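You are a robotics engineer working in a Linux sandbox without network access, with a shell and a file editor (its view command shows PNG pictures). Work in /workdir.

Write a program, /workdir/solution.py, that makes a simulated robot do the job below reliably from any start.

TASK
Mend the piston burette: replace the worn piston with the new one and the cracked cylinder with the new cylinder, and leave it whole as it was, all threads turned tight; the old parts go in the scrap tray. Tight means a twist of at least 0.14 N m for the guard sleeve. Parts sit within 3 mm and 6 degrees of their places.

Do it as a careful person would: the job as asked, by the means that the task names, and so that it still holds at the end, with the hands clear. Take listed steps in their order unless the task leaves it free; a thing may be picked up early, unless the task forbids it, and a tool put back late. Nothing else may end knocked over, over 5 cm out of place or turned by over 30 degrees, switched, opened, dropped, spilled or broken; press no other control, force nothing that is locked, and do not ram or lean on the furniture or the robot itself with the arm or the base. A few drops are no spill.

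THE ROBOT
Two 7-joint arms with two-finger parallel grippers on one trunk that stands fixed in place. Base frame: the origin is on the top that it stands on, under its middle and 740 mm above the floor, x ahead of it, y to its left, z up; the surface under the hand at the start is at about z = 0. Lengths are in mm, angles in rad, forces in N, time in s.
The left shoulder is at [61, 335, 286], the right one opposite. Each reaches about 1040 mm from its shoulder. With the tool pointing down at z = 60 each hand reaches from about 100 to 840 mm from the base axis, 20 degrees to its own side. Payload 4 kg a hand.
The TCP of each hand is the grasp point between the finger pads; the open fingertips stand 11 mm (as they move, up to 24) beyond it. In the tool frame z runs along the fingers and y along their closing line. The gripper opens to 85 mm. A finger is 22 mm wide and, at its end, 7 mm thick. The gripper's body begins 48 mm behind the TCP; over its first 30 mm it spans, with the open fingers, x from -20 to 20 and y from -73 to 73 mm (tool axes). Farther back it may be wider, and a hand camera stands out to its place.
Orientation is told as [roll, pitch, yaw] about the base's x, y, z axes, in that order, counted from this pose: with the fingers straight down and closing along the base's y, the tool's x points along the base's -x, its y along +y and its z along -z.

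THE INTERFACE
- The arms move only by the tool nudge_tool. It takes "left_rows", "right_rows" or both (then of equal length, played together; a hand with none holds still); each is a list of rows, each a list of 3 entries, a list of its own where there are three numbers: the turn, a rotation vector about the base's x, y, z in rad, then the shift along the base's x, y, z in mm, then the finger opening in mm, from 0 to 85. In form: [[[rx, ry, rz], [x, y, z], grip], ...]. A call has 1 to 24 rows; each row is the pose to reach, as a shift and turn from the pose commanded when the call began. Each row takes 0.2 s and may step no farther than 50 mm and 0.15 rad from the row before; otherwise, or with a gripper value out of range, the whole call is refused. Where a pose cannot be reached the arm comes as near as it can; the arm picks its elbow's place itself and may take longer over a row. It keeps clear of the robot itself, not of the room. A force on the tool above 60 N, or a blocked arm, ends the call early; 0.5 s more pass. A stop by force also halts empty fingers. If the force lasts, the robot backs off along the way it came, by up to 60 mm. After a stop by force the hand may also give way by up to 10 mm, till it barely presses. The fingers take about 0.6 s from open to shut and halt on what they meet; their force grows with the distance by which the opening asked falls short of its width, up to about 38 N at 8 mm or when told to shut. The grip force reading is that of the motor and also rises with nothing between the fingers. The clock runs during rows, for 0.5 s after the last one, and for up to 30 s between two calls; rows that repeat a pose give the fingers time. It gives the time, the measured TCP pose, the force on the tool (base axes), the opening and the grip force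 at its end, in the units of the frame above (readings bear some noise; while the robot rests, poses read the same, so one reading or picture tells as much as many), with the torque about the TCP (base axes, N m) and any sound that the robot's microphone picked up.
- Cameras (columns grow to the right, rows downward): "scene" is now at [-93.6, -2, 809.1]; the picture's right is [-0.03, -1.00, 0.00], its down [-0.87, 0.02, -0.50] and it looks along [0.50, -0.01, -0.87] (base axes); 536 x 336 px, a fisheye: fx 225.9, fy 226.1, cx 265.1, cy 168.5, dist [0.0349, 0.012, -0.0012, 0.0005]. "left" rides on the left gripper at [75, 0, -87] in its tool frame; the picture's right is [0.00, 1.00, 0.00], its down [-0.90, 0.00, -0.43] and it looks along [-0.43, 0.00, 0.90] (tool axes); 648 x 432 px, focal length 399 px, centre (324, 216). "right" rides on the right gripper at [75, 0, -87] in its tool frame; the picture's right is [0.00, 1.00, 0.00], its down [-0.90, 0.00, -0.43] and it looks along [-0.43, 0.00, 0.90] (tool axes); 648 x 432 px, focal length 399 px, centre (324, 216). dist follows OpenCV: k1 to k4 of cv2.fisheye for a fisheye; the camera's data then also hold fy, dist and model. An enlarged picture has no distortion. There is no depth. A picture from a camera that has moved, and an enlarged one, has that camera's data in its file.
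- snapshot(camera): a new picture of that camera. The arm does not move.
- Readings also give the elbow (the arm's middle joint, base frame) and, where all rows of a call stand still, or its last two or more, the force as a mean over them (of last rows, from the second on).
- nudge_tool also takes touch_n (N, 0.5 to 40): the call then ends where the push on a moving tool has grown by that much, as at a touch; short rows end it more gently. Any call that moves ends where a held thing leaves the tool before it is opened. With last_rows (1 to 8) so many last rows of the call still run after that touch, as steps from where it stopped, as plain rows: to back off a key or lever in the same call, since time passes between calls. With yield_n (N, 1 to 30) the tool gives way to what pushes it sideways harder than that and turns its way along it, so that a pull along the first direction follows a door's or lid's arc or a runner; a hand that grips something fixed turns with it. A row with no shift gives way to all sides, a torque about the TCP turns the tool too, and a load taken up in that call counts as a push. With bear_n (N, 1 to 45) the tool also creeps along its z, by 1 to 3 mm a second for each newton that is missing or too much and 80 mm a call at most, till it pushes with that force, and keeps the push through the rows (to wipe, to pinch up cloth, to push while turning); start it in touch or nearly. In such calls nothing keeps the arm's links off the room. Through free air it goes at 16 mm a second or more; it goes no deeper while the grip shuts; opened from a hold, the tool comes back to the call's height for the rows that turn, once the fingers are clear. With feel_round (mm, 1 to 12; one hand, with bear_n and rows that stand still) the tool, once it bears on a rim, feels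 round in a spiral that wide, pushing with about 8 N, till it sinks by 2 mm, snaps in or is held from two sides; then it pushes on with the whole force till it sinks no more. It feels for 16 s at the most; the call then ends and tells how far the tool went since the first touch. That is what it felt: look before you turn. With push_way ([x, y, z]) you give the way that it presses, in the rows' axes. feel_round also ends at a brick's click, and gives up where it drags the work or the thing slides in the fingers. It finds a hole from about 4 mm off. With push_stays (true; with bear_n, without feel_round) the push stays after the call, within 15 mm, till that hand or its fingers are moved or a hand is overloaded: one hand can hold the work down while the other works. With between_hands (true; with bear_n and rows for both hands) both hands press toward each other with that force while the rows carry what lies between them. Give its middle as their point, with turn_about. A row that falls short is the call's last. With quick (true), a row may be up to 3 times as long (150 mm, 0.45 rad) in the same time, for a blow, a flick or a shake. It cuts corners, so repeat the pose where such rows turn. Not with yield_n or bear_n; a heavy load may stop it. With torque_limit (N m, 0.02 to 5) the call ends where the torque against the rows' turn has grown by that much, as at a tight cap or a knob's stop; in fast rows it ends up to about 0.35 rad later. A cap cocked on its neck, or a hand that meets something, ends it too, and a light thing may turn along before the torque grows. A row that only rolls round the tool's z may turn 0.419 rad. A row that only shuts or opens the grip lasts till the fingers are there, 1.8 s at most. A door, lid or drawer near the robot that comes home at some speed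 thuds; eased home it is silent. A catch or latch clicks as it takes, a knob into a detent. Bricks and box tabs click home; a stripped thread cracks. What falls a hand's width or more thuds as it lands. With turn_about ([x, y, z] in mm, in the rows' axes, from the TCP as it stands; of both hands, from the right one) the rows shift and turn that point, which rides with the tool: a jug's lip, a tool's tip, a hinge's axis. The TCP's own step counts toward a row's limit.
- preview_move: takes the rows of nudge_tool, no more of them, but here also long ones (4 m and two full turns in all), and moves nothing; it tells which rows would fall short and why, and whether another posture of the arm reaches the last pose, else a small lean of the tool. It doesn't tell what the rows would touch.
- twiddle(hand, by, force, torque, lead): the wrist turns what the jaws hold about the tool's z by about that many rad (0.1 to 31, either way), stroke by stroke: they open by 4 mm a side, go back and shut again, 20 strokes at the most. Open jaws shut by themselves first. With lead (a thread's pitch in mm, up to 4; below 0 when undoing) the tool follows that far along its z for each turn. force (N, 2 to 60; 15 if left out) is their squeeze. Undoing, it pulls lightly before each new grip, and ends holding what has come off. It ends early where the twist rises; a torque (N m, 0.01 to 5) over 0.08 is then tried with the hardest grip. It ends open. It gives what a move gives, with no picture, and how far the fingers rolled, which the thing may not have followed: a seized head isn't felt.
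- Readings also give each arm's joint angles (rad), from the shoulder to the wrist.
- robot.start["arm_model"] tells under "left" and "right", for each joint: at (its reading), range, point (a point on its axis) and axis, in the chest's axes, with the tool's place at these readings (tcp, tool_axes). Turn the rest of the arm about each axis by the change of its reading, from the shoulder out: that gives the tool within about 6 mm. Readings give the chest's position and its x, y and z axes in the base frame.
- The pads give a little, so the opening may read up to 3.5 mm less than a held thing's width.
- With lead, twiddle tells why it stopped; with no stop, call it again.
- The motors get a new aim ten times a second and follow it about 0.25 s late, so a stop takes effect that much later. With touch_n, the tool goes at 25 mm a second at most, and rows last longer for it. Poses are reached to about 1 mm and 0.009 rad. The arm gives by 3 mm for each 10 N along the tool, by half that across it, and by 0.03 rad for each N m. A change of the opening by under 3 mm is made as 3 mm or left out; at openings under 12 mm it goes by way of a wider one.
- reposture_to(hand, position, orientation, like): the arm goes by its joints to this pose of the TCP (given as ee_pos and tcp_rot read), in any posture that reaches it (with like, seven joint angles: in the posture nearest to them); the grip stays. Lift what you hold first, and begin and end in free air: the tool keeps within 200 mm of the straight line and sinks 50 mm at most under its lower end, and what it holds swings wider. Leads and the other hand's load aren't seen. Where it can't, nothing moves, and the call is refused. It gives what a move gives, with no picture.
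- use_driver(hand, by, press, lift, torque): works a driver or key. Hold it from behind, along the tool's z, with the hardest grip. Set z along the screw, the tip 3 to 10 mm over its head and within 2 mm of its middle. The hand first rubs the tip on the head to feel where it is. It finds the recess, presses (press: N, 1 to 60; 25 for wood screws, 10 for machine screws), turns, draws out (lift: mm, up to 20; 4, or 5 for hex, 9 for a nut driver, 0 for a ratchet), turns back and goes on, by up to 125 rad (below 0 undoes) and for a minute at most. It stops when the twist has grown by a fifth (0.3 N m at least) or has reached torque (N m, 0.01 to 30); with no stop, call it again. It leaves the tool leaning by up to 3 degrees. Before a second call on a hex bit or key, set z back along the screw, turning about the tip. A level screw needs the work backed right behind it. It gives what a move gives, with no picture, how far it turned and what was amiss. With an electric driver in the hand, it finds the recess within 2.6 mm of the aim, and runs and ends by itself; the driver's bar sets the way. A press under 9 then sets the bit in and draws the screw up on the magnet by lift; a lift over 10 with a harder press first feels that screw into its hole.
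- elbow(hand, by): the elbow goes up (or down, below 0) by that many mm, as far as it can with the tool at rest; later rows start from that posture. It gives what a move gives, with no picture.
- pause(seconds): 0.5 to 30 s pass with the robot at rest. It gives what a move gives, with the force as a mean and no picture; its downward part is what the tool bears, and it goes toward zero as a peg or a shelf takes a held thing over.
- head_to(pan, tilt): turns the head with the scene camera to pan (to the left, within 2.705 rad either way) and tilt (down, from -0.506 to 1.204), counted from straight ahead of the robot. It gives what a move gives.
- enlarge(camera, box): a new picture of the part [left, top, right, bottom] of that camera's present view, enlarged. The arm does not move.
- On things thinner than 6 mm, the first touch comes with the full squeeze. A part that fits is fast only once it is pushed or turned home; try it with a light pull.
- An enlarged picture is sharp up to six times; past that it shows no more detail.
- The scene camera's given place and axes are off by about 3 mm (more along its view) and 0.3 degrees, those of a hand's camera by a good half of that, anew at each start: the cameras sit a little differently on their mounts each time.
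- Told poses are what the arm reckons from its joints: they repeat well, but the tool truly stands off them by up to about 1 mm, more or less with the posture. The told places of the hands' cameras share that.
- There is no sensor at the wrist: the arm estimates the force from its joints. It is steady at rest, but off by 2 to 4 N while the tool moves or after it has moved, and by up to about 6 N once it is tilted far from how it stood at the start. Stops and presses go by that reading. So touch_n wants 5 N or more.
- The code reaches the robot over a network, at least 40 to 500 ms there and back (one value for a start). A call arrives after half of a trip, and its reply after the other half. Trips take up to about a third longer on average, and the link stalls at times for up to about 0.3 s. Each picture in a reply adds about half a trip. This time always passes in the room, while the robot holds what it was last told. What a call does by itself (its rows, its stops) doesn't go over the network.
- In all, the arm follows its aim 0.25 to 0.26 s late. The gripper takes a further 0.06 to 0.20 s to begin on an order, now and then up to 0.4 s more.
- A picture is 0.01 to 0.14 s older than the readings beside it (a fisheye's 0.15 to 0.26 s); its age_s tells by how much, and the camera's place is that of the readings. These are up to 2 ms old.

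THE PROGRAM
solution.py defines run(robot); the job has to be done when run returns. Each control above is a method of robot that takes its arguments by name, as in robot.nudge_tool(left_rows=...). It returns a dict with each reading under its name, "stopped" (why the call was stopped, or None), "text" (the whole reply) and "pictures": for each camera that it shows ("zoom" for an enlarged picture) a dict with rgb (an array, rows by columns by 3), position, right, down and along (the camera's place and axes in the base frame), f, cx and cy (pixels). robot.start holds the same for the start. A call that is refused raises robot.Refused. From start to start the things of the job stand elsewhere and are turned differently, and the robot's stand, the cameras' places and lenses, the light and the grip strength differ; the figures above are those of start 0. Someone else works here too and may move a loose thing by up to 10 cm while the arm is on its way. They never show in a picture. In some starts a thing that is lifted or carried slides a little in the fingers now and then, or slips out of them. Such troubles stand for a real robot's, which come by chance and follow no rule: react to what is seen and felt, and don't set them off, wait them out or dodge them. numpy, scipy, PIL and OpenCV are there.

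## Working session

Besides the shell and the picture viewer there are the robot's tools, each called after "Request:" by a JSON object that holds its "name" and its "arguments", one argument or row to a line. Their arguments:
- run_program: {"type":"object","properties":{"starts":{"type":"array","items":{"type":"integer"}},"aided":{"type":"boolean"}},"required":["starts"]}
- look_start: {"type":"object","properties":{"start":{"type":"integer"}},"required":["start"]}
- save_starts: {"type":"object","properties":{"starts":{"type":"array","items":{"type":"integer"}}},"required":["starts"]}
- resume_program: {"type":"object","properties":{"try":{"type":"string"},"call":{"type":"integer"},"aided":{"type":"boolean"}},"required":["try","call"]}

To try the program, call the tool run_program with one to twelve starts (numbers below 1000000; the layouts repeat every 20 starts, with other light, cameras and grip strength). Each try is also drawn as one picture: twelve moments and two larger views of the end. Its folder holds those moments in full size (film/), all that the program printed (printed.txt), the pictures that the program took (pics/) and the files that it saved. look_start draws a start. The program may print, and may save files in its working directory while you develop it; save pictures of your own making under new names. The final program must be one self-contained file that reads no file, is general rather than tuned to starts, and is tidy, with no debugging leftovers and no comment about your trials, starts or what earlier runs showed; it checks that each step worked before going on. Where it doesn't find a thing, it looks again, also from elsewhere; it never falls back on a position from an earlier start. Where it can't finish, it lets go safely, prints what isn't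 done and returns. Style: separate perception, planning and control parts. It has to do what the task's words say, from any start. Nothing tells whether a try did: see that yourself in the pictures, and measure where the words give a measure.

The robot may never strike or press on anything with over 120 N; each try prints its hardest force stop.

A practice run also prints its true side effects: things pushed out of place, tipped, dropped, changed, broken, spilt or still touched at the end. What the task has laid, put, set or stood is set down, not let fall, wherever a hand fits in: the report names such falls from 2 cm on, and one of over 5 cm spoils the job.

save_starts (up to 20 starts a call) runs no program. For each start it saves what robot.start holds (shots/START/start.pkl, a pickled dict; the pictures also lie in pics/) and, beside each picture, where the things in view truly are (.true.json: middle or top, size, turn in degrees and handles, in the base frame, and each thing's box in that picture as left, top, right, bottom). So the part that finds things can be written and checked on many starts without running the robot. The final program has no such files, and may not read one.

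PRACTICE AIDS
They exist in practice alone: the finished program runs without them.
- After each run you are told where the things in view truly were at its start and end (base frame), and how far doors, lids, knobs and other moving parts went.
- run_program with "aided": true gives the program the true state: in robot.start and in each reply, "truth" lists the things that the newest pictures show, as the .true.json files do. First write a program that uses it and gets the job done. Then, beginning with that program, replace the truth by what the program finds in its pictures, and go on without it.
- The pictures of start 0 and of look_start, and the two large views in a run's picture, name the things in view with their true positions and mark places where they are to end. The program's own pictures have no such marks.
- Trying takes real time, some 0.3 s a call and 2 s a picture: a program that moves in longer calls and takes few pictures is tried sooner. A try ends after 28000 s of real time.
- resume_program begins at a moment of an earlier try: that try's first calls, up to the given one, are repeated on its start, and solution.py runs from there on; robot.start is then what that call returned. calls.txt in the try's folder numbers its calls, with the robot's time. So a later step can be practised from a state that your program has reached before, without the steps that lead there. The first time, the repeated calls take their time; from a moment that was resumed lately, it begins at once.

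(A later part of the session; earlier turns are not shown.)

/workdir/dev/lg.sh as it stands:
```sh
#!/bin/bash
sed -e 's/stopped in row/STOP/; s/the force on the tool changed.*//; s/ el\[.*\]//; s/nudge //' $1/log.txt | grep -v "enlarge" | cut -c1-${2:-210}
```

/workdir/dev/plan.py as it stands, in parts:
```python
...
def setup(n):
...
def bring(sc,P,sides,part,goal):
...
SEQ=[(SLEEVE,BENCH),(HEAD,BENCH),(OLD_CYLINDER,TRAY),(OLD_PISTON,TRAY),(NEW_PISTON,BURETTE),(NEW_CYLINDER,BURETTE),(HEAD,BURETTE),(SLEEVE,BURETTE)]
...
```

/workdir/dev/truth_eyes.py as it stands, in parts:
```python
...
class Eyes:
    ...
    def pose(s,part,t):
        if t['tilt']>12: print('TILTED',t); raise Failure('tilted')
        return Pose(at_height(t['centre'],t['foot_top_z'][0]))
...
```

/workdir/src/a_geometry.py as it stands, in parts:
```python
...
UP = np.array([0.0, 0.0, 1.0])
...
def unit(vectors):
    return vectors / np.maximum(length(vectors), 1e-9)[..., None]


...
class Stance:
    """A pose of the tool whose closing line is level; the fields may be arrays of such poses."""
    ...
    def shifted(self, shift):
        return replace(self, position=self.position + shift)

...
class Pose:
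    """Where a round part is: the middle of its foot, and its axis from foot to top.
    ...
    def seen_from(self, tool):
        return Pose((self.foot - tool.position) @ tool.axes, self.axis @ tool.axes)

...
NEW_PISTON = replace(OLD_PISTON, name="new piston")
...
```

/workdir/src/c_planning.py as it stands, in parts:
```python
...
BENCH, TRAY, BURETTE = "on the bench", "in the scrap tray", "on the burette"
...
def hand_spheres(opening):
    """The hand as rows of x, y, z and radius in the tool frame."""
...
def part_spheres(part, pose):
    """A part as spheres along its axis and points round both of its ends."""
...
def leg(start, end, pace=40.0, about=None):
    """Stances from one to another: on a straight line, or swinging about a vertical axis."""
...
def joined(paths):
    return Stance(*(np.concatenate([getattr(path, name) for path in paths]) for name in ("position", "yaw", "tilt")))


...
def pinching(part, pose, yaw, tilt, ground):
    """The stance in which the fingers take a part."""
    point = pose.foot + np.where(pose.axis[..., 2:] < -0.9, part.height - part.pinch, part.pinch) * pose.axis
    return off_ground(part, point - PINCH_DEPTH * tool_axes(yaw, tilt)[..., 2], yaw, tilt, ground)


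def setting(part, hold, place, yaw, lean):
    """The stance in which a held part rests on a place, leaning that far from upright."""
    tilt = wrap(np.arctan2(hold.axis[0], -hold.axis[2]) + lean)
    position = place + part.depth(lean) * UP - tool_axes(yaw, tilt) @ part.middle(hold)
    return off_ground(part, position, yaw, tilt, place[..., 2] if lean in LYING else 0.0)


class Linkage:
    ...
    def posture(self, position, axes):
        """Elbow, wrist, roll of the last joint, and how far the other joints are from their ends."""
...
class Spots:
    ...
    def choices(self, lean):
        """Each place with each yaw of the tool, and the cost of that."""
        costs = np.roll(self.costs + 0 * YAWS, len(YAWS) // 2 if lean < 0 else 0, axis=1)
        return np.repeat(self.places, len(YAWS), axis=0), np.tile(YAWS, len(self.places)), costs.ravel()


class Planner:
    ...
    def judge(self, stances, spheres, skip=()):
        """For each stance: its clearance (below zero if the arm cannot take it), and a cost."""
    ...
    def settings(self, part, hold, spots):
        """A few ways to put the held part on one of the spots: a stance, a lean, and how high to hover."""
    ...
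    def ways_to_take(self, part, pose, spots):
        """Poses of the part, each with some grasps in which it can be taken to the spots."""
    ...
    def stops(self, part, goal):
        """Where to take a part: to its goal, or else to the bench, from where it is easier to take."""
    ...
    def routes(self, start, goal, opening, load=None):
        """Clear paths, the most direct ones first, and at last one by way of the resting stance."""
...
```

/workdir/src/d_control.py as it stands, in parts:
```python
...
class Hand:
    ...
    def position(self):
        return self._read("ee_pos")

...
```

Request:
{"name": "run_program", "arguments": {
  "starts": [60,64,65,66,67,69,71,72],
  "aided": true
}}

```text
start 60: the program ran to its end; ended at 888 s after 426 calls; force stops 0; side effects: none; picture: runs/041_start60/film.png
truly, at the start (base frame, mm): new cylinder middle [246.0, 267.0, 35.0], turned 38.0 degrees; guard sleeve middle [208.0, 0.0, 92.0], turned -90.0 degrees; scrap top [218.0, -250.0, 4.0], turned -90.0 degrees; burette leaflet middle [455.0, -45.0, 133.0], turned -90.0 degrees; scrap tray middle [218.0, -250.0, 14.0], turned -90.0 degrees
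truly, at the end (base frame, mm): valve head middle [208.0, 0.0, 125.0], turned 173.0 degrees; guard sleeve middle [208.0, 0.0, 92.0], turned 148.0 degrees; cracked cylinder middle [214.0, -220.0, 39.0], turned -91.0 degrees; scrap top [218.0, -250.0, 4.0], turned -90.0 degrees
FOUND valve head (array([563., 342.,  18.]), array([0., 0., 1.])) truth ([564.0, 342.0, 18.0], 0) room 122
The burette is mended. cpu 81

start 64: the program ran to its end; ended at 787 s after 393 calls; force stops 0; side effects: none; picture: runs/041_start64/film.png
truly, at the start (base frame, mm): new cylinder middle [567.0, 61.0, 35.0], turned -18.0 degrees; valve head middle [550.0, -42.0, 125.0], turned 0.0 degrees; guard sleeve middle [550.0, -42.0, 92.0], turned 0.0 degrees; scrap top [800.0, -32.0, 4.0], turned 0.0 degrees; burette leaflet middle [470.0, 262.0, 133.0], turned 2.0 degrees
truly, at the end (base frame, mm): new cylinder middle [550.0, -42.0, 80.0], turned -56.0 degrees; valve head middle [551.0, -42.0, 125.0], turned 79.0 degrees; guard sleeve middle [550.0, -42.0, 92.0], turned -117.0 degrees; worn piston middle [836.0, -33.0, 17.0], turned -94.0 degrees; cracked cylinder middle [764.0, -50.0, 39.0], turned 110.0 degrees; scrap top [800.0, -32.0, 4.0], turned 0.0 degrees
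FOUND valve head (array([504., 108.,  14.]), array([-0.,  1.,  0.])) truth ([503.0, 107.0, 14.0], 90) room 54
The burette is mended. cpu 91

start 65: the program ran to its end; ended at 523 s after 237 calls; force stops 0; side effects: none; picture: runs/041_start65/film.png
truly, at the start (base frame, mm): new cylinder middle [304.0, 155.0, 35.0], turned -66.0 degrees; guard sleeve middle [208.0, 100.0, 92.0], turned -90.0 degrees; scrap top [218.0, -150.0, 4.0], turned -90.0 degrees; burette leaflet middle [462.0, 128.0, 133.0], turned -93.0 degrees; scrap tray middle [218.0, -150.0, 14.0], turned -90.0 degrees
truly, at the end (base frame, mm): new piston middle [60.0, -510.0, 13.0], turned -161.0 degrees; new cylinder middle [304.0, 155.0, 35.0], turned -66.0 degrees; valve head middle [88.0, 140.0, 18.0], turned -130.0 degrees; guard sleeve middle [268.0, 280.0, 45.0], turned 148.0 degrees; cracked cylinder middle [233.0, -112.0, 39.0], turned -91.0 degrees; scrap top [218.0, -150.0, 4.0], turned -90.0 degrees
Stopped: the new piston could not be brought to rest on the burette. Not done: fit the new piston; fit the new cylinder; put the valve head back; scre
While withdrawing: there is no way to put the new piston on the bench. cpu 115

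start 66: the program ran to its end; ended at 856 s after 425 calls; force stops 0; side effects: none; picture: runs/041_start66/film.png
truly, at the start (base frame, mm): new cylinder middle [353.0, 92.0, 35.0], turned -57.0 degrees; guard sleeve middle [208.0, 100.0, 92.0], turned -90.0 degrees; scrap top [218.0, -150.0, 4.0], turned -90.0 degrees; burette leaflet middle [523.0, 44.0, 133.0], turned -98.0 degrees; scrap tray middle [218.0, -150.0, 14.0], turned -90.0 degrees
truly, at the end (base frame, mm): new cylinder middle [208.0, 100.0, 80.0], turned -35.0 degrees; valve head middle [208.0, 100.0, 125.0], turned -108.0 degrees; guard sleeve middle [208.0, 100.0, 92.0], turned -10.0 degrees; cracked cylinder middle [233.0, -112.0, 39.0], turned -90.0 degrees; scrap top [218.0, -150.0, 4.0], turned -90.0 degrees
FOUND new piston (array([ 84., 246.,  10.]), array([ 1. , -0.2,  0. ])) truth ([84.0, 246.0, 10.0], 90) room 40
The burette is mended. cpu 98

start 67: the program ran to its end; ended at 885 s after 406 calls; force stops 0; side effects: none; picture: runs/041_start67/film.png
truly, at the start (base frame, mm): new piston middle [338.0, 169.0, 13.0], turned 166.0 degrees; new cylinder middle [190.0, 290.0, 35.0], turned -118.0 degrees; guard sleeve middle [208.0, 0.0, 92.0], turned -90.0 degrees; scrap top [218.0, -250.0, 4.0], turned -90.0 degrees; burette leaflet middle [508.0, 76.0, 133.0], turned -92.0 degrees; scrap tray middle [218.0, -250.0, 14.0], turned -90.0 degrees
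truly, at the end (base frame, mm): new piston middle [208.0, 0.0, 74.0], turned -99.0 degrees; valve head middle [208.0, 1.0, 125.0], turned -90.0 degrees; guard sleeve middle [208.0, 0.0, 92.0], turned 156.0 degrees; cracked cylinder middle [233.0, -222.0, 39.0], turned -130.0 degrees; scrap top [218.0, -250.0, 4.0], turned -90.0 degrees
FOUND new piston (array([374., 195.,  13.]), array([ 0.,  0., -1.])) truth ([369.0, 191.0, 15.0], 172) room 42
The burette is mended. cpu 99

start 69: the program ran to its end; ended at 888 s after 376 calls; force stops 0; side effects: none; picture: runs/041_start69/film.png
truly, at the start (base frame, mm): new cylinder middle [269.0, 224.0, 35.0], turned -170.0 degrees; guard sleeve middle [258.0, 50.0, 92.0], turned -90.0 degrees; scrap top [268.0, -200.0, 4.0], turned -90.0 degrees; burette leaflet middle [462.0, 133.0, 133.0], turned -86.0 degrees; scrap tray middle [268.0, -200.0, 14.0], turned -90.0 degrees
truly, at the end (base frame, mm): valve head middle [259.0, 51.0, 125.0], turned -70.0 degrees; guard sleeve middle [258.0, 50.0, 92.0], turned -70.0 degrees; cracked cylinder middle [284.0, -171.0, 39.0], turned -130.0 degrees; scrap top [268.0, -200.0, 4.0], turned -90.0 degrees
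FOUND new cylinder (array([ 435., -215.,   13.]), array([-1. ,  0.3,  0. ])) truth ([434.0, -214.0, 13.0], 90) room 107
The burette is mended. cpu 62

start 71: the program ran to its end; ended at 773 s after 387 calls; force stops 0; side effects: none; picture: runs/041_start71/film.png
truly, at the start (base frame, mm): new piston middle [364.0, 244.0, 13.0], turned -164.0 degrees; new cylinder middle [205.0, 361.0, 35.0], turned -41.0 degrees; guard sleeve middle [208.0, 150.0, 92.0], turned -90.0 degrees; scrap top [218.0, -100.0, 4.0], turned -90.0 degrees; burette leaflet middle [544.0, 215.0, 133.0], turned -82.0 degrees; scrap tray middle [218.0, -100.0, 14.0], turned -90.0 degrees
truly, at the end (base frame, mm): new piston middle [208.0, 150.0, 74.0], turned -124.0 degrees; valve head middle [208.0, 150.0, 125.0], turned -70.0 degrees; guard sleeve middle [208.0, 150.0, 92.0], turned 148.0 degrees; cracked cylinder middle [216.0, -73.0, 39.0], turned -100.0 degrees; scrap top [218.0, -100.0, 4.0], turned -90.0 degrees
Trying again: there is no way to put the new cylinder on the bench.
The burette is mended. cpu 61

start 72: the program ran to its end; ended at 787 s after 364 calls; force stops 0; side effects: none; picture: runs/041_start72/film.png
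truly, at the start (base frame, mm): new piston middle [386.0, 218.0, 13.0], turned -88.0 degrees; new cylinder middle [185.0, 208.0, 35.0], turned 137.0 degrees; guard sleeve middle [258.0, 50.0, 92.0], turned -90.0 degrees; scrap top [268.0, -200.0, 4.0], turned -90.0 degrees; burette leaflet middle [557.0, 57.0, 133.0], turned -79.0 degrees; scrap tray middle [268.0, -200.0, 14.0], turned -90.0 degrees
truly, at the end (base frame, mm): new piston middle [258.0, 50.0, 74.0], turned -34.0 degrees; valve head middle [258.0, 50.0, 125.0], turned -89.0 degrees; guard sleeve middle [258.0, 50.0, 92.0], turned 26.0 degrees; cracked cylinder middle [286.0, -173.0, 39.0], turned -119.0 degrees; scrap top [268.0, -200.0, 4.0], turned -90.0 degrees
FOUND new piston (array([297., 174.,  10.]), array([0.2, 1. , 0. ])) truth ([298.0, 173.0, 10.0], 90) room 48
The burette is mended. cpu 59
```

```bash
cd /workdir; for s in 60 64 65 66 67 69 71 72; do echo "=== $s"; grep -E "INJECT|FOUND|Trying|Stopped|While|mended|'bear_n': 10" runs/041_start$s/log.txt | sed 's/array//g' | cut -c1-130 | uniq -c | head -14; done; dev/lg.sh runs/041_start65 170 > /tmp/l65.txt; n=$(grep -n "no way to put" /tmp/l65.txt | cut -d: -f1 | head -1); sed -n "$((n-10)),$((n+6))p" /tmp/l65.txt
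```

```text
=== 60
      1 INJECT valve head [ 244. -113.  136.] bottom 104
      1 Trying again: the valve head has left the fingers.
      1 FOUND valve head (([186., -76.,  13.]), ([-0.3,  0.8, -0.5])) truth ([189.0, -83.0, 17.0], 60) room 12
      1 Trying again: the valve head is not quite where it was.
      1   #114 nudge l24 {'bear_n': 10} t272.0 [163.4, -94.2, 52.5] [-0.009, 0.0, 0.523] F[0.0, -3.2, 6.4] Mz0.01 w0.0 g29.5 j7 0.737 el[2
      1 FOUND valve head (([163., -95.,  14.]), ([-0., -1.,  0.])) truth ([163.0, -94.0, 14.0], 90) room 34
      1 INJECT new cylinder [249. 265. 112.] bottom 48
      1 Trying again: the new cylinder has left the fingers.
      1 FOUND new cylinder (([224., 209.,  13.]), ([0.4, 0.9, 0. ])) truth ([222.0, 209.0, 13.0], 90) room 125
      1 INJECT new cylinder [560. 253. 162.] bottom 100
      1 Trying again: the new cylinder has left the fingers.
      1 FOUND new cylinder (([593., 277.,  13.]), ([0.9, 0.4, 0. ])) truth ([592.0, 276.0, 13.0], 90) room 37
      1 Trying again: the new cylinder has left the fingers.
      1 FOUND new cylinder (([471., 328.,  13.]), ([0.9, 0.4, 0. ])) truth ([471.0, 327.0, 13.0], 90) room 82
=== 64
      1 INJECT new cylinder [567.  62. 112.] bottom 47
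      1 Trying again: the new cylinder has left the fingers.
      1 FOUND new cylinder (([568.,  63.,  35.]), ([0., 0., 1.])) truth ([568.0, 62.0, 35.0], 0) room 48
      1 INJECT valve head [392.  40.  71.] bottom 40
      1 Trying again: the valve head has left the fingers.
      1 FOUND valve head (([377.,  55.,  13.]), ([-0.2, -0.8, -0.5])) truth ([376.0, 60.0, 17.0], 60) room 98
      2 Trying again: the valve head is not quite where it was.
      1 INJECT valve head [539. -65. 194.] bottom 160
      1 Trying again: the valve head has left the fingers.
      1 FOUND valve head (([504., 108.,  14.]), ([-0.,  1.,  0.])) truth ([503.0, 107.0, 14.0], 90) room 54
      1 The burette is mended.
=== 65
      1 Trying again: the new piston has left the fingers.
      1 FOUND new piston (([  61., -510.,   13.]), ([ 0.,  0., -1.])) truth ([62.0, -510.0, 13.0], 180) room 133
     15 Trying again: there is no way to put the new piston on the bench.
      1 Stopped: the new piston could not be brought to rest on the burette. Not done: fit the new piston; fit the new cylinder; put the v
      1 While withdrawing: there is no way to put the new piston on the bench.
=== 66
      1 INJECT guard sleeve [308. 260. 260.] bottom 160
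      1 Trying again: the guard sleeve has left the fingers.
      1 FOUND guard sleeve (([380., 124.,  26.]), ([-0.9,  0.3,  0. ])) truth ([381.0, 123.0, 25.0], 90) room 29
      1   #94 nudge r24 {'bear_n': 10} t234.7 [390.6, 150.6, 71.7] [0.002, 0.003, -1.918] F[-0.1, -0.2, 9.8] Mz0.09 w0.0 g33.5 j7 0.016 el
      1 FOUND guard sleeve (([387., 143.,  25.]), ([-1. ,  0.3,  0. ])) truth ([387.0, 142.0, 25.0], 90) room 47
      1   #106 nudge r24 {'bear_n': 10} t257.4 [396.9, 171.2, 71.7] [0.0, 0.007, -1.922] F[-0.2, -0.7, 9.5] Mz0.16 w0.0 g34.5 j7 0.026 el[
      1 FOUND guard sleeve (([394., 163.,  25.]), ([-1. ,  0.3,  0. ])) truth ([394.0, 162.0, 25.0], 90) room 44
      1 INJECT valve head [328. 220. 107.] bottom 74
      1 Trying again: the valve head has left the fingers.
      1 FOUND valve head (([328., 225.,  14.]), ([-1. , -0.3,  0. ])) truth ([328.0, 225.0, 14.0], 90) room 92
      1 INJECT valve head [318. 223.  74.] bottom 46
      1 Trying again: the valve head has left the fingers.
      1 FOUND valve head (([351., 232.,  18.]), ([0., 0., 1.])) truth ([351.0, 232.0, 18.0], 0) room 89
      1 Trying again: the new piston has left the fingers.
=== 67
      1 INJECT worn piston [ 215. -162.  129.] bottom 100
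      1 Trying again: the worn piston has left the fingers.
      1 FOUND worn piston (([201., -94.,  13.]), ([0., 0., 1.])) truth ([202.0, -91.0, 15.0], 11) room 11
      1 INJECT worn piston [ 214. -239.  129.] bottom 101
      1 Trying again: the worn piston has left the fingers.
      1 FOUND worn piston (([ 235., -196.,   14.]), ([0.9, 0.4, 0. ])) truth ([235.0, -197.0, 14.0], 90) room 12
      1 INJECT new piston [338. 169.  68.] bottom 38
      1 Trying again: the new piston has left the fingers.
      1 FOUND new piston (([374., 195.,  13.]), ([ 0.,  0., -1.])) truth ([369.0, 191.0, 15.0], 172) room 42
      1 The burette is mended.
=== 69
      1 INJECT guard sleeve [258.  50. 238.] bottom 157
      1 Trying again: the guard sleeve has left the fingers.
      1 FOUND guard sleeve (([258.,  50.,  98.]), ([0., 0., 1.])) truth ([258.0, 50.0, 98.0], 0) room -13
      1 INJECT new cylinder [262. 118. 165.] bottom 101
      1 Trying again: the new cylinder has left the fingers.
      1 FOUND new cylinder (([273., 250.,  13.]), ([0.1, 1. , 0. ])) truth ([273.0, 250.0, 13.0], 90) room 56
      1 INJECT new cylinder [ 497. -232.  112.] bottom 47
      1 Trying again: the new cylinder has left the fingers.
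      1 FOUND new cylinder (([ 435., -215.,   13.]), ([-1. ,  0.3,  0. ])) truth ([434.0, -214.0, 13.0], 90) room 107
      1 The burette is mended.
=== 71
      1 INJECT new cylinder [243. 165. 167.] bottom 101
      1 Trying again: the new cylinder has left the fingers.
      1 FOUND new cylinder (([353., 153.,  13.]), ([-0.8,  0.6,  0. ])) truth ([354.0, 152.0, 13.0], 90) room 77
      1 INJECT new cylinder [288. 222. 158.] bottom 100
      1 Trying again: the new cylinder has left the fingers.
      1 FOUND new cylinder (([184., 305.,  13.]), ([-0.8,  0.6,  0. ])) truth ([182.0, 305.0, 13.0], 90) room 73
      1 INJECT new cylinder [201. 291.  66.] bottom 38
      1 Trying again: the new cylinder has left the fingers.
      1 FOUND new cylinder (([190., 312.,  13.]), ([-0.8,  0.6,  0. ])) truth ([189.0, 312.0, 13.0], 90) room 79
      1 Trying again: there is no way to put the new cylinder on the bench.
      1 The burette is mended.
=== 72
      1 INJECT guard sleeve [ 98. 130. 203.] bottom 122
      1 Trying again: the guard sleeve has left the fingers.
      1 FOUND guard sleeve (([ 42., 106.,  26.]), ([-0.9, -0.4,  0. ])) truth ([41.0, 105.0, 25.0], 90) room 58
      1 INJECT worn piston [ 269. -233.   73.] bottom 42
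      1 Trying again: the worn piston has left the fingers.
      1 FOUND worn piston (([ 227., -231.,   14.]), ([-0.8, -0.6,  0. ])) truth ([226.0, -231.0, 14.0], 90) room 14
      1 INJECT new piston [258.  51. 130.] bottom 100
      1 Trying again: the new piston has left the fingers.
      1 FOUND new piston (([297., 174.,  10.]), ([0.2, 1. , 0. ])) truth ([298.0, 173.0, 10.0], 90) room 48
      1 The burette is mended.
  #192 r6  t468.2 [61.4, -515.1, 66.3] [-0.005, -0.526, 1.573] F[-0.9, 1.8, -1.7] Mz-0.08 w36.5 g0.0 j7 0.237
  EYE sight new piston 0.64 [  61.7 -510.4   12.8] [ 0.  0. -1.] err [-0.3 -0.4 -0.2] tilt 180 [0.64, 0.5]
  #194 r1  t470.0 [61.4, -515.2, 66.6] [-0.005, -0.524, 1.573] F[-0.9, 1.8, -1.6] Mz-0.09 w36.5 g0.1 j7 0.237
  #195 r6 {'touch_n': 15} t472.4 [62.3, -515.3, 28.3] [0.005, -0.526, 1.567] F[-0.5, 3.2, -2.8] Mz0.31 w36.5 g0.1 j7 0.257
  #196 r1 {'touch_n': 15} t473.3 [62.4, -515.5, 28.5] [0.005, -0.524, 1.569] F[-0.5, 3.3, -2.7] Mz0.3 w36.5 g0.0 j7 0.257
  #197 r1 {'touch_n': 15} t474.2 [62.4, -515.4, 28.5] [0.005, -0.524, 1.567] F[-0.5, 3.3, -2.7] Mz0.3 w36.5 g0.1 j7 0.257
  #198 r1 {'touch_n': 15} t475.1 [61.3, -515.4, 28.5] [0.005, -0.524, 1.567] F[0.3, 2.9, -2.6] Mz0.31 w36.5 g0.0 j7 0.258
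  #199 r2  t477.1 [61.2, -515.6, 29.3] [-0.002, -0.518, 1.571] F[0.5, 3.1, -0.6] Mz0.29 w19.8 g34.3 j7 0.265
  #200 r3  t479.2 [61.5, -515.2, 66.2] [-0.002, -0.518, 1.571] F[1.4, 2.3, -1.4] Mz0.0 w19.8 g34.0 j7 0.236
  EYE grip new piston 0.65 [  61.4 -510.8   50.6] [ 0.    0.03 -1.  ] err [ 0.4 -0.8 -0.4] tilt 180 moved [ 0.5  0.2 -1.4] [-0.03 -0.    0.01] 
Trying again: there is no way to put the new piston on the bench.
  #202 r1  t481.1 [61.5, -515.3, 66.3] [-0.002, -0.518, 1.571] F[1.3, 2.3, -1.4] Mz0.0 w19.8 g34.1 j7 0.236
  EYE grip new piston 0.66 [  61.4 -510.9   50.7] [ 0.    0.03 -1.  ] err [ 0.4 -0.9 -0.3] tilt 180 moved [0.1 0.2 0. ] [-0. -0.  0.] 
Trying again: there is no way to put the new piston on the bench.
  #204 r1  t482.9 [61.5, -515.3, 66.3] [-0.002, -0.518, 1.571] F[1.4, 2.4, -1.4] Mz-0.01 w19.8 g34.1 j7 0.236
  EYE grip new piston 0.64 [  61.4 -510.8   50.6] [ 0.    0.03 -1.  ] err [ 0.4 -0.8 -0.4] tilt 180 moved [-0.1  0.2  0.1] [ 0. -0. -0.] 
Trying again: there is no way to put the new piston on the bench.
```

```bash
cd /workdir/dev; cat > plan11.py <<'E'
from plan import *
sc,P,sides=setup(5)
for p,g in SEQ[:4]: bring(sc,P,sides,p,g)
part=NEW_PISTON; pose=sc.parts[part]=Pose(np.array([61.7,-510.4,25.8]),-UP); p=P['right']; print(sides)
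for i,spots in enumerate(P[sides[0]].stops(part,BURETTE)):
    w=[(s,g[0].yaw.round(2),g[0].tilt.round(2)) for s in sides for q,g in P[s].ways_to_take(part,pose,spots)]; print(i,len(spots.places),spots.leans,w)
    if w: break
del sc.parts[part]
st=Stance(np.array([61.5,-515.3,66.3]),1.571,-0.518); ax=unit(np.array([0,.03,-1])); hold=Pose(np.array([61.4,-510.8,50.6])-13*ax,ax).seen_from(st); hold=Pose(hold.foot*[1,0,1],hold.axis)
sp=np.vstack([hand_spheres(12),part_spheres(part,hold)])
for h in (0,30,60,100,150,200,250):
    s=joined([leg(st.shifted(h*UP),st.shifted(h*UP))]); print(h,p.judge(s,sp)[0].round(),[np.round(x,2) for x in p.arm.posture(s.position,s.axes)[2:]])
print([(s.position.round(),round(s.tilt,2),l,len(list(p.routes(st,s.shifted(r*UP),12,(part,hold))))) for s,l,r in p.settings(part,hold,spots)])
print('rest',len(list(p.routes(st,p.arm.rest,12,(part,hold)))))
E
python3 plan11.py | sed 's/np.float64//g; s/array//g'; n=$(grep -n "no way to put" /tmp/l65.txt | cut -d: -f1 | head -1); sed -n "$((n-32)),$((n-10))p" /tmp/l65.txt; tail -8 /tmp/l65.txt
```

```text
['right', 'left']
0 33 (0.0,) []
1 34 (0.0,) []
2 33 (1.5707963267948966, -1.5707963267948966) [('right', (1.57), (-0.52)), ('right', (1.57), (-0.73)), ('left', (0.87), (0.79)), ('left', (0.7), (1.05))]
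0 [118.] [([0.]), ([0.23])]
30 [118.] [([0.]), ([0.24])]
60 [118.] [([0.]), ([0.27])]
100 [115.] [([0.]), ([0.32])]
150 [118.] [([0.]), ([0.39])]
200 [105.] [([0.]), ([0.42])]
250 [104.] [([0.]), ([0.25])]
[]
rest 5
  EYE glimpse new piston 0.22 [268.5 -66.    9.9] [-0.2  -0.98  0.  ] all [0.29, 0.22] 
  EYE glimpse new piston 0.28 [ 54.5 -43.5   9.9] [0.01 1.   0.  ] all [0.33, 0.28, 0.28] 
  EYE glimpse new piston 0.13 NONE truth None all [] 
  EYE glimpse new piston 0.14 [277.1 161.5   9.9] [-0.79 -0.62  0.  ] all [0.26, 0.23] 
  EYE glimpse new piston 0.19 [ 674.3 -112.3    9.9] [0.07 1.   0.  ] all [0.24] 
  #167 r13  t394.6 [337.1, -172.4, 381.2] [0.0, 0.187, -2.971] F[0.0, 1.5, 1.2] Mz0.36 w84.8 g0.1 j7 -0.295
  #168 r13  t397.9 [134.7, -14.1, 161.9] [0.0, -0.524, -2.798] F[-0.3, 1.5, 0.0] Mz0.2 w84.8 g0.0 j7 -0.976
  EYE spot new piston 0.2 NONE truth None [0.24, -0.0, 0.25, 0.06, 0.2]
  #173 r13  t411.9 [276.2, -22.8, 179.2] [-0.001, -0.265, -1.744] F[0.6, 1.9, 0.6] Mz0.19 w84.8 g0.1 j7 -0.194
  EYE spot new piston 0.2 NONE truth None [0.2]
  #176 r11  t418.1 [157.3, -2.0, 162.9] [0.0, -0.522, -2.613] F[0.1, -0.1, 0.5] Mz0.26 w84.8 g0.1 j7 -0.878
  EYE spot new piston 0.19 NONE truth None [0.23, 0.26, 0.19]
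  #180 r13  t429.1 [347.9, -165.8, 381.1] [0.002, 0.185, -2.875] F[1.0, 4.3, -1.0] Mz0.22 w84.8 g0.1 j7 -0.199
  #181 r13  t432.4 [540.2, -329.3, 600.5] [-0.003, 0.902, 3.136] F[3.3, 4.1, 1.2] Mz-0.32 w84.8 g0.0 j7 0.106
  EYE glimpse new piston 0.28 [  58.6 -499.5   13. ] [0. 0. 1.] err [-3.4 10.5  0. ] tilt 180 all [0.48, 0.45, 0.28] 
  EYE glimpse new piston 0.23 [77.8 41.8  9.9] [-0.02  1.    0.  ] all [0.3, 0.24, 0.23] 
  EYE glimpse new piston -0.0 NONE truth None all [] 
  EYE glimpse new piston 0.0 NONE truth None all [] 
  #187 r14  t457.4 [286.3, -465.2, 369.0] [-0.002, 0.147, 2.307] F[1.1, 2.1, 0.7] Mz0.11 w84.8 g0.0 j7 -0.283
  #188 r13  t460.7 [58.7, -584.3, 162.5] [-0.005, -0.522, 1.573] F[0.4, 2.6, -2.1] Mz0.23 w84.8 g0.1 j7 0.171
  EYE spot new piston 0.89 [  60.9 -510.3   12.8] [ 0.  0. -1.] err [-1.1 -0.3 -0.2] tilt 180 [0.9, 0.89]
FOUND new piston (array([  61., -510.,   13.]), array([ 0.,  0., -1.])) truth ([62.0, -510.0, 13.0], 180) room 133
  #192 r6  t468.2 [61.4, -515.1, 66.3] [-0.005, -0.526, 1.573] F[-0.9, 1.8, -1.7] Mz-0.08 w36.5 g0.0 j7 0.237
  #230 r1  t506.9 [60.3, -515.3, 66.2] [0.009, -0.518, 1.568] F[0.7, 2.4, -1.3] Mz0.07 w19.8 g33.8 j7 0.225
  EYE grip new piston 0.65 [  60.3 -510.8   50.6] [-0.01  0.04 -1.  ] err [ 0.3 -0.8 -0.4] tilt 179 moved [ 0.1 -0.1 -0.1] [-0.  0.  0.] 
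While withdrawing: there is no way to put the new piston on the bench.
  #232 r15 {'touch_n': 8} t511.7 [60.0, -516.0, 28.7] [0.009, -0.518, 1.566] F[-1.1, 2.9, -2.2] Mz-0.02 w19.8 g33.8 j7 0.26 STOP 15 (right hand): 
  #233 r2  t513.0 [60.1, -515.8, 28.6] [0.009, -0.518, 1.568] F[-1.0, 3.1, -2.5] Mz-0.01 w36.5 g0.1 j7 0.26
  #234 r5  t514.8 [59.9, -515.7, 88.4] [-0.002, -0.517, 1.571] F[-0.2, 2.2, -3.9] Mz0.17 w36.5 g0.1 j7 0.22
  #236 r15  t518.9 [286.3, -427.5, 348.8] [0.004, 0.152, 2.316] F[1.0, 3.9, -0.8] Mz0.09 w36.5 g0.1 j7 -0.401
  #237 r14  t522.5 [540.5, -330.1, 600.8] [0.002, 0.901, -3.136] F[3.7, 6.2, 0.6] Mz-0.52 w36.5 g0.1 j7 0.101
```

```bash
cd /workdir/dev; cat >> plan11.py <<'E'
g=pinching(part,pose,np.array([1.571]),np.radians(-30),0.)[0]; h0=pose.seen_from(g); print(h0,hold)
for H in (h0,hold):
    pl,y,c=spots.choices(-np.pi/2); s=setting(part,H,pl,y,-np.pi/2); gaps,_=p.judge(s,hand_spheres(38),[part]); e,w,roll,slack=p.arm.posture(s.position,s.axes)
    print(np.degrees(s.tilt[0]),s.position[0],(gaps>4).sum(),(slack>0).sum(),slack.max(),len(list(p.settings(part,H,spots))))
E
python3 plan11.py | tail -4
```

```text
rest 5
Pose(foot=array([-2.98899428e+00,  3.46455163e-15,  4.82291004e+00]), axis=array([0.5      , 0.       , 0.8660254])) Pose(foot=array([-2.23120194,  0.        ,  4.38600606]), axis=array([ 4.68868228e-01, -6.10744838e-06,  8.83268127e-01]))
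60.000000000000036 [303.68226548 -20.          23.85172093] 2 552 0.6898178571408713 1
62.03914417825903 [303.82787966 -19.9999206   23.30509699] 0 532 0.6812960314700744 0
```

```bash
cd /workdir; ls; wc -l src/*.py; cat dev/build.sh; cat src/a_geometry.py
```

```text
__pycache__
dev
pics
runs
shots
solution.py
src
src_bak1
src_bak2
src_bak3
start0
  274 src/a_geometry.py
  493 src/b_perception.py
  359 src/c_planning.py
  206 src/d_control.py
  418 src/e_job.py
 1750 total
#!/bin/bash
cd /workdir
case $1 in
 truth) (cat src/a_geometry.py; python3 -c "import json;print('LAYOUTS=',json.load(open('dev/layouts.json')))"; cat dev/truth_eyes.py src/c_planning.py src/d_control.py src/e_job.py dev/log.py dev/wrap.py) > solution.py;;
 dev) cat src/a_geometry.py src/b_perception.py src/c_planning.py src/d_control.py src/e_job.py dev/log.py dev/wrap.py $2 > solution.py;;
 final) cat src/a_geometry.py src/b_perception.py src/c_planning.py src/d_control.py src/e_job.py > solution.py;;
esac
python3 -m py_compile solution.py && wc -l solution.py
"""Mend a piston burette with a two-armed robot.

The guard sleeve is unscrewed, the valve head is set aside, the cracked cylinder and the worn
piston go into the scrap tray, and the burette is built up again with the new parts.

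Parts of this file: geometry, perception, planning, control, and the job itself.
Lengths are in mm, angles in rad, forces in N, all in the base frame unless stated otherwise.
"""
from dataclasses import dataclass, field, replace
from itertools import islice, product

import cv2
import numpy as np
from scipy import ndimage
from scipy.optimize import minimize
from scipy.spatial.transform import Rotation

# ======================================================================================
# Geometry
# ======================================================================================

UP = np.array([0.0, 0.0, 1.0])


class Failure(Exception):
    """The job cannot be finished."""


class Setback(Exception):
    """A step went wrong in a way that another try can put right."""


def length(vectors):
    return np.linalg.norm(vectors, axis=-1)


def unit(vectors):
    return vectors / np.maximum(length(vectors), 1e-9)[..., None]


def wrap(angle):
    return (angle + np.pi) % (2 * np.pi) - np.pi


def level(heading):
    """Horizontal unit vectors."""
    return np.stack([np.cos(heading), np.sin(heading), np.zeros_like(heading)], -1)


def bearing(vectors):
    return np.arctan2(vectors[..., 1], vectors[..., 0])


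def at_height(point, z):
    return np.array([point[0], point[1], z], float)


def grid(*ranges):
    """All combinations of the given values, one in each row."""
    return np.stack(np.meshgrid(*ranges, indexing="ij"), -1).reshape(-1, len(ranges)).astype(float)


def around(reach, step):
    """Values from -reach to reach, zero among them."""
    return step * np.arange(-(reach // step), reach // step + 1)


def tool_axes(yaw, tilt):
    """Tool axes (as columns) for a turn about the vertical and a lean about the closing line."""
    yaw, tilt = np.broadcast_arrays(np.asarray(yaw, float), np.asarray(tilt, float))
    ahead, sin, cos = level(yaw), np.sin(tilt)[..., None], np.cos(tilt)[..., None]
    return np.stack([sin * UP - cos * ahead, level(yaw + np.pi / 2), -sin * ahead - cos * UP], -1)


def fingertip(opening):
    """How far the fingertips stand beyond the TCP."""
    return 24.0 - 13.0 * (opening / 85.0) ** 2.5


@dataclass(frozen=True)
class Stance:
    """A pose of the tool whose closing line is level; the fields may be arrays of such poses."""
    position: np.ndarray
    yaw: float
    tilt: float = 0.0

    @property
    def axes(self):
        return tool_axes(self.yaw, self.tilt)

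    def shifted(self, shift):
        return replace(self, position=self.position + shift)

    def __getitem__(self, index):
        return Stance(self.position[index], self.yaw[index], self.tilt[index])


@dataclass(frozen=True)
class Pose:
    """Where a round part is: the middle of its foot, and its axis from foot to top.
    Both fields may be arrays of such poses."""
    foot: np.ndarray
    axis: np.ndarray = field(default_factory=UP.copy)

    @property
    def lean(self):
        return np.arctan2(length(self.axis[:2]), self.axis[2])

    @property
    def standing(self):
        return abs(self.axis[2]) > 0.9

    def at(self, height):
        return self.foot + np.multiply.outer(height, self.axis)

    def __getitem__(self, index):
        return Pose(self.foot[index], self.axis[index])

    def seen_from(self, tool):
        return Pose((self.foot - tool.position) @ tool.axes, self.axis @ tool.axes)

    def carried_by(self, tool):
        return Pose(tool.position + tool.axes @ self.foot, tool.axes @ self.axis)


@dataclass(frozen=True)
class Place:
    """Where a square thing stands on the bench; the heading is that of its long side."""
    centre: np.ndarray
    heading: float

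    @property
    def axes(self):
        return np.stack([level(self.heading), level(self.heading + np.pi / 2), UP], -1)

    def local(self, points):
        return (points - self.centre) @ self.axes

    def world(self, points):
        return self.centre + points @ self.axes.T


@dataclass(frozen=True)
class Part:
    """A round part. Its seat and its mouths are heights of its foot above the bench: when it is home,
    and wherever it has to find a way in as it goes on. Its pinch, where the fingers take it, and its
    waist, where it is wide and lies steady, are measured from its foot."""
    name: str
    radius: float
    height: float
    seat: float
    mouths: tuple
    pinch: float
    waist: float

    @property
    def opening(self):
        return 2 * self.radius + 16.0

    def middle(self, pose):
        return pose.at(self.height / 2)

    def depth(self, lean):
        """How far it reaches below its middle when it leans that far from upright."""
        return abs(np.cos(lean)) * self.height / 2 + abs(np.sin(lean)) * self.radius


SLEEVE = Part("guard sleeve", 25.0, 89.0, 47.0, (143.0, 59.0), 71.0, 44.0)
HEAD = Part("valve head", 14.0, 36.0, 107.0, (115.0,), 21.0, 14.0)
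OLD_CYLINDER = Part("cracked cylinder", 13.0, 70.0, 45.0, (87.0,), 55.0, 35.0)
NEW_CYLINDER = replace(OLD_CYLINDER, name="new cylinder")
OLD_PISTON = Part("worn piston", 10.0, 26.0, 61.0, (75.0,), 20.0, 12.0)
NEW_PISTON = replace(OLD_PISTON, name="new piston")
CYLINDERS = (OLD_CYLINDER, NEW_CYLINDER)

BASE_SIZE = np.array([120.0, 110.0, 40.0])
BASE_TABS = np.array([168.0, 24.0, 7.0])
BOSS_RADIUS, BOSS_TOP = 19.5, 55.0
ROD_RADIUS, ROD_TOP = 3.5, 75.0
TRAY_SIZE, TRAY_FLOOR = np.array([150.0, 120.0, 28.0]), 4.0
LEAFLET_SIZE, LEAFLET_LEAN = np.array([420.0, 193.0, 265.0]), 0.59
THREAD_PITCH, THREAD_TURNS = 2.0, 3.0
PINCH_DEPTH = 10.0
# The bench that the burette is clamped to, measured from the burette.
BENCH_SIDES, BENCH_FRONT, RAIL, RAIL_TOP, WALL = 640.0, 370.0, 480.0, 75.0, 600.0


def to_segment(points, start, end):
    start, span = np.asarray(start, float), np.subtract(end, start)
    share = np.clip((points - start) @ span / (span @ span), 0, 1)
    return length(points - start - share[..., None] * span)


def to_solid(excess):
    """Signed distance from a solid, given how far points lie beyond each pair of its faces."""
    return length(np.maximum(excess, 0)) + np.minimum(excess.max(-1), 0)


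def to_box(local, size):
    return to_solid(np.abs(local - UP * size[2] / 2) - size / 2)


def to_round(points, pose, radius, height):
    offset = points - pose.at(height / 2)
    along = offset @ pose.axis
    across = length(offset - along[..., None] * pose.axis)
    return to_solid(np.stack([across - radius, np.abs(along) - height / 2], -1))


def to_tray_wall(local):
    across = np.abs(to_solid(np.abs(local[..., :2]) - (TRAY_SIZE[:2] / 2 - 2)))
    return to_solid(np.stack([across - 3, local[..., 2] - TRAY_SIZE[2]], -1))


def to_leaflet(local):
    """The leaflet leans back from its front edge; the room behind it counts as solid."""
    front = (local[..., 2] * LEAFLET_LEAN - local[..., 1] - LEAFLET_SIZE[1] / 2) / np.hypot(1, LEAFLET_LEAN)
    return np.maximum(to_box(local, LEAFLET_SIZE), front) - 8


@dataclass
class Scene:
    """What is known of the bench. The robot's posts are rods with two ends and a radius.
    A part is in `parts` while it is neither held nor lost."""
    burette: Place
    tray: Place
    leaflet: Place
    posts: list
    parts: dict = field(default_factory=dict)

    def shift(self, offset):
        self.burette, self.tray, self.leaflet = (replace(place, centre=place.centre + offset)
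                                                 for place in (self.burette, self.tray, self.leaflet))
        self.parts = {part: replace(pose, foot=pose.foot + offset) for part, pose in self.parts.items()}

    def seat(self, part):
        return Pose(at_height(self.burette.centre, part.seat))

    def on_burette(self, pose):
        return length((pose.foot - self.burette.centre)[:2]) < 8 and pose.lean < 0.3

    def in_tray(self, points):
        return (np.abs(self.tray.local(points))[..., :2] < TRAY_SIZE[:2] / 2).all(-1)

    def ground(self, points):
        """Height of what a loose part would rest on at these places."""
        on_base = (np.abs(self.burette.local(points))[..., :2] < BASE_SIZE[:2] / 2).all(-1)
        return np.where(on_base, BASE_SIZE[2], np.where(self.in_tray(points), TRAY_FLOOR, 0.0))

    def on_bench(self, points, margin):
        sideways, back, _ = np.moveaxis(self.burette.local(points), -1, 0)
        return (np.abs(sideways) < BENCH_SIDES - margin) & (margin - BENCH_FRONT < back) & (back < RAIL - margin)

    def distance(self, points, skip=()):
        """Distance of points from all that stands on the bench and behind it."""
        boss, on_base = Pose(self.burette.centre), self.burette.local(points)
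        distances = [to_box(on_base, BASE_SIZE), to_box(on_base, BASE_TABS),
                     np.maximum(RAIL - on_base[..., 1], on_base[..., 2] - RAIL_TOP), WALL - on_base[..., 1],
                     to_tray_wall(self.tray.local(points)), to_leaflet(self.leaflet.local(points))]
        distances += [to_segment(points, start, end) - radius for start, end, radius in self.posts]
        if "boss" not in skip:
            distances += [to_round(points, boss, BOSS_RADIUS, BOSS_TOP),
                          to_round(points, boss, ROD_RADIUS, ROD_TOP)]
        distances += [to_round(points, pose, part.radius, part.height)
                      for part, pose in self.parts.items() if part not in skip]
        return np.min(distances, axis=0)

    def sightline(self, points, eyes, skip=()):
        """How closely the lines of sight to these points pass anything else."""
        ranges = np.r_[10:100:12, 100:500:40].reshape(-1, *points.ndim * [1])
        reached = np.minimum(ranges, length(eyes - points)[..., None])
        return self.distance(points + reached * unit(eyes - points), skip).min(0)
```

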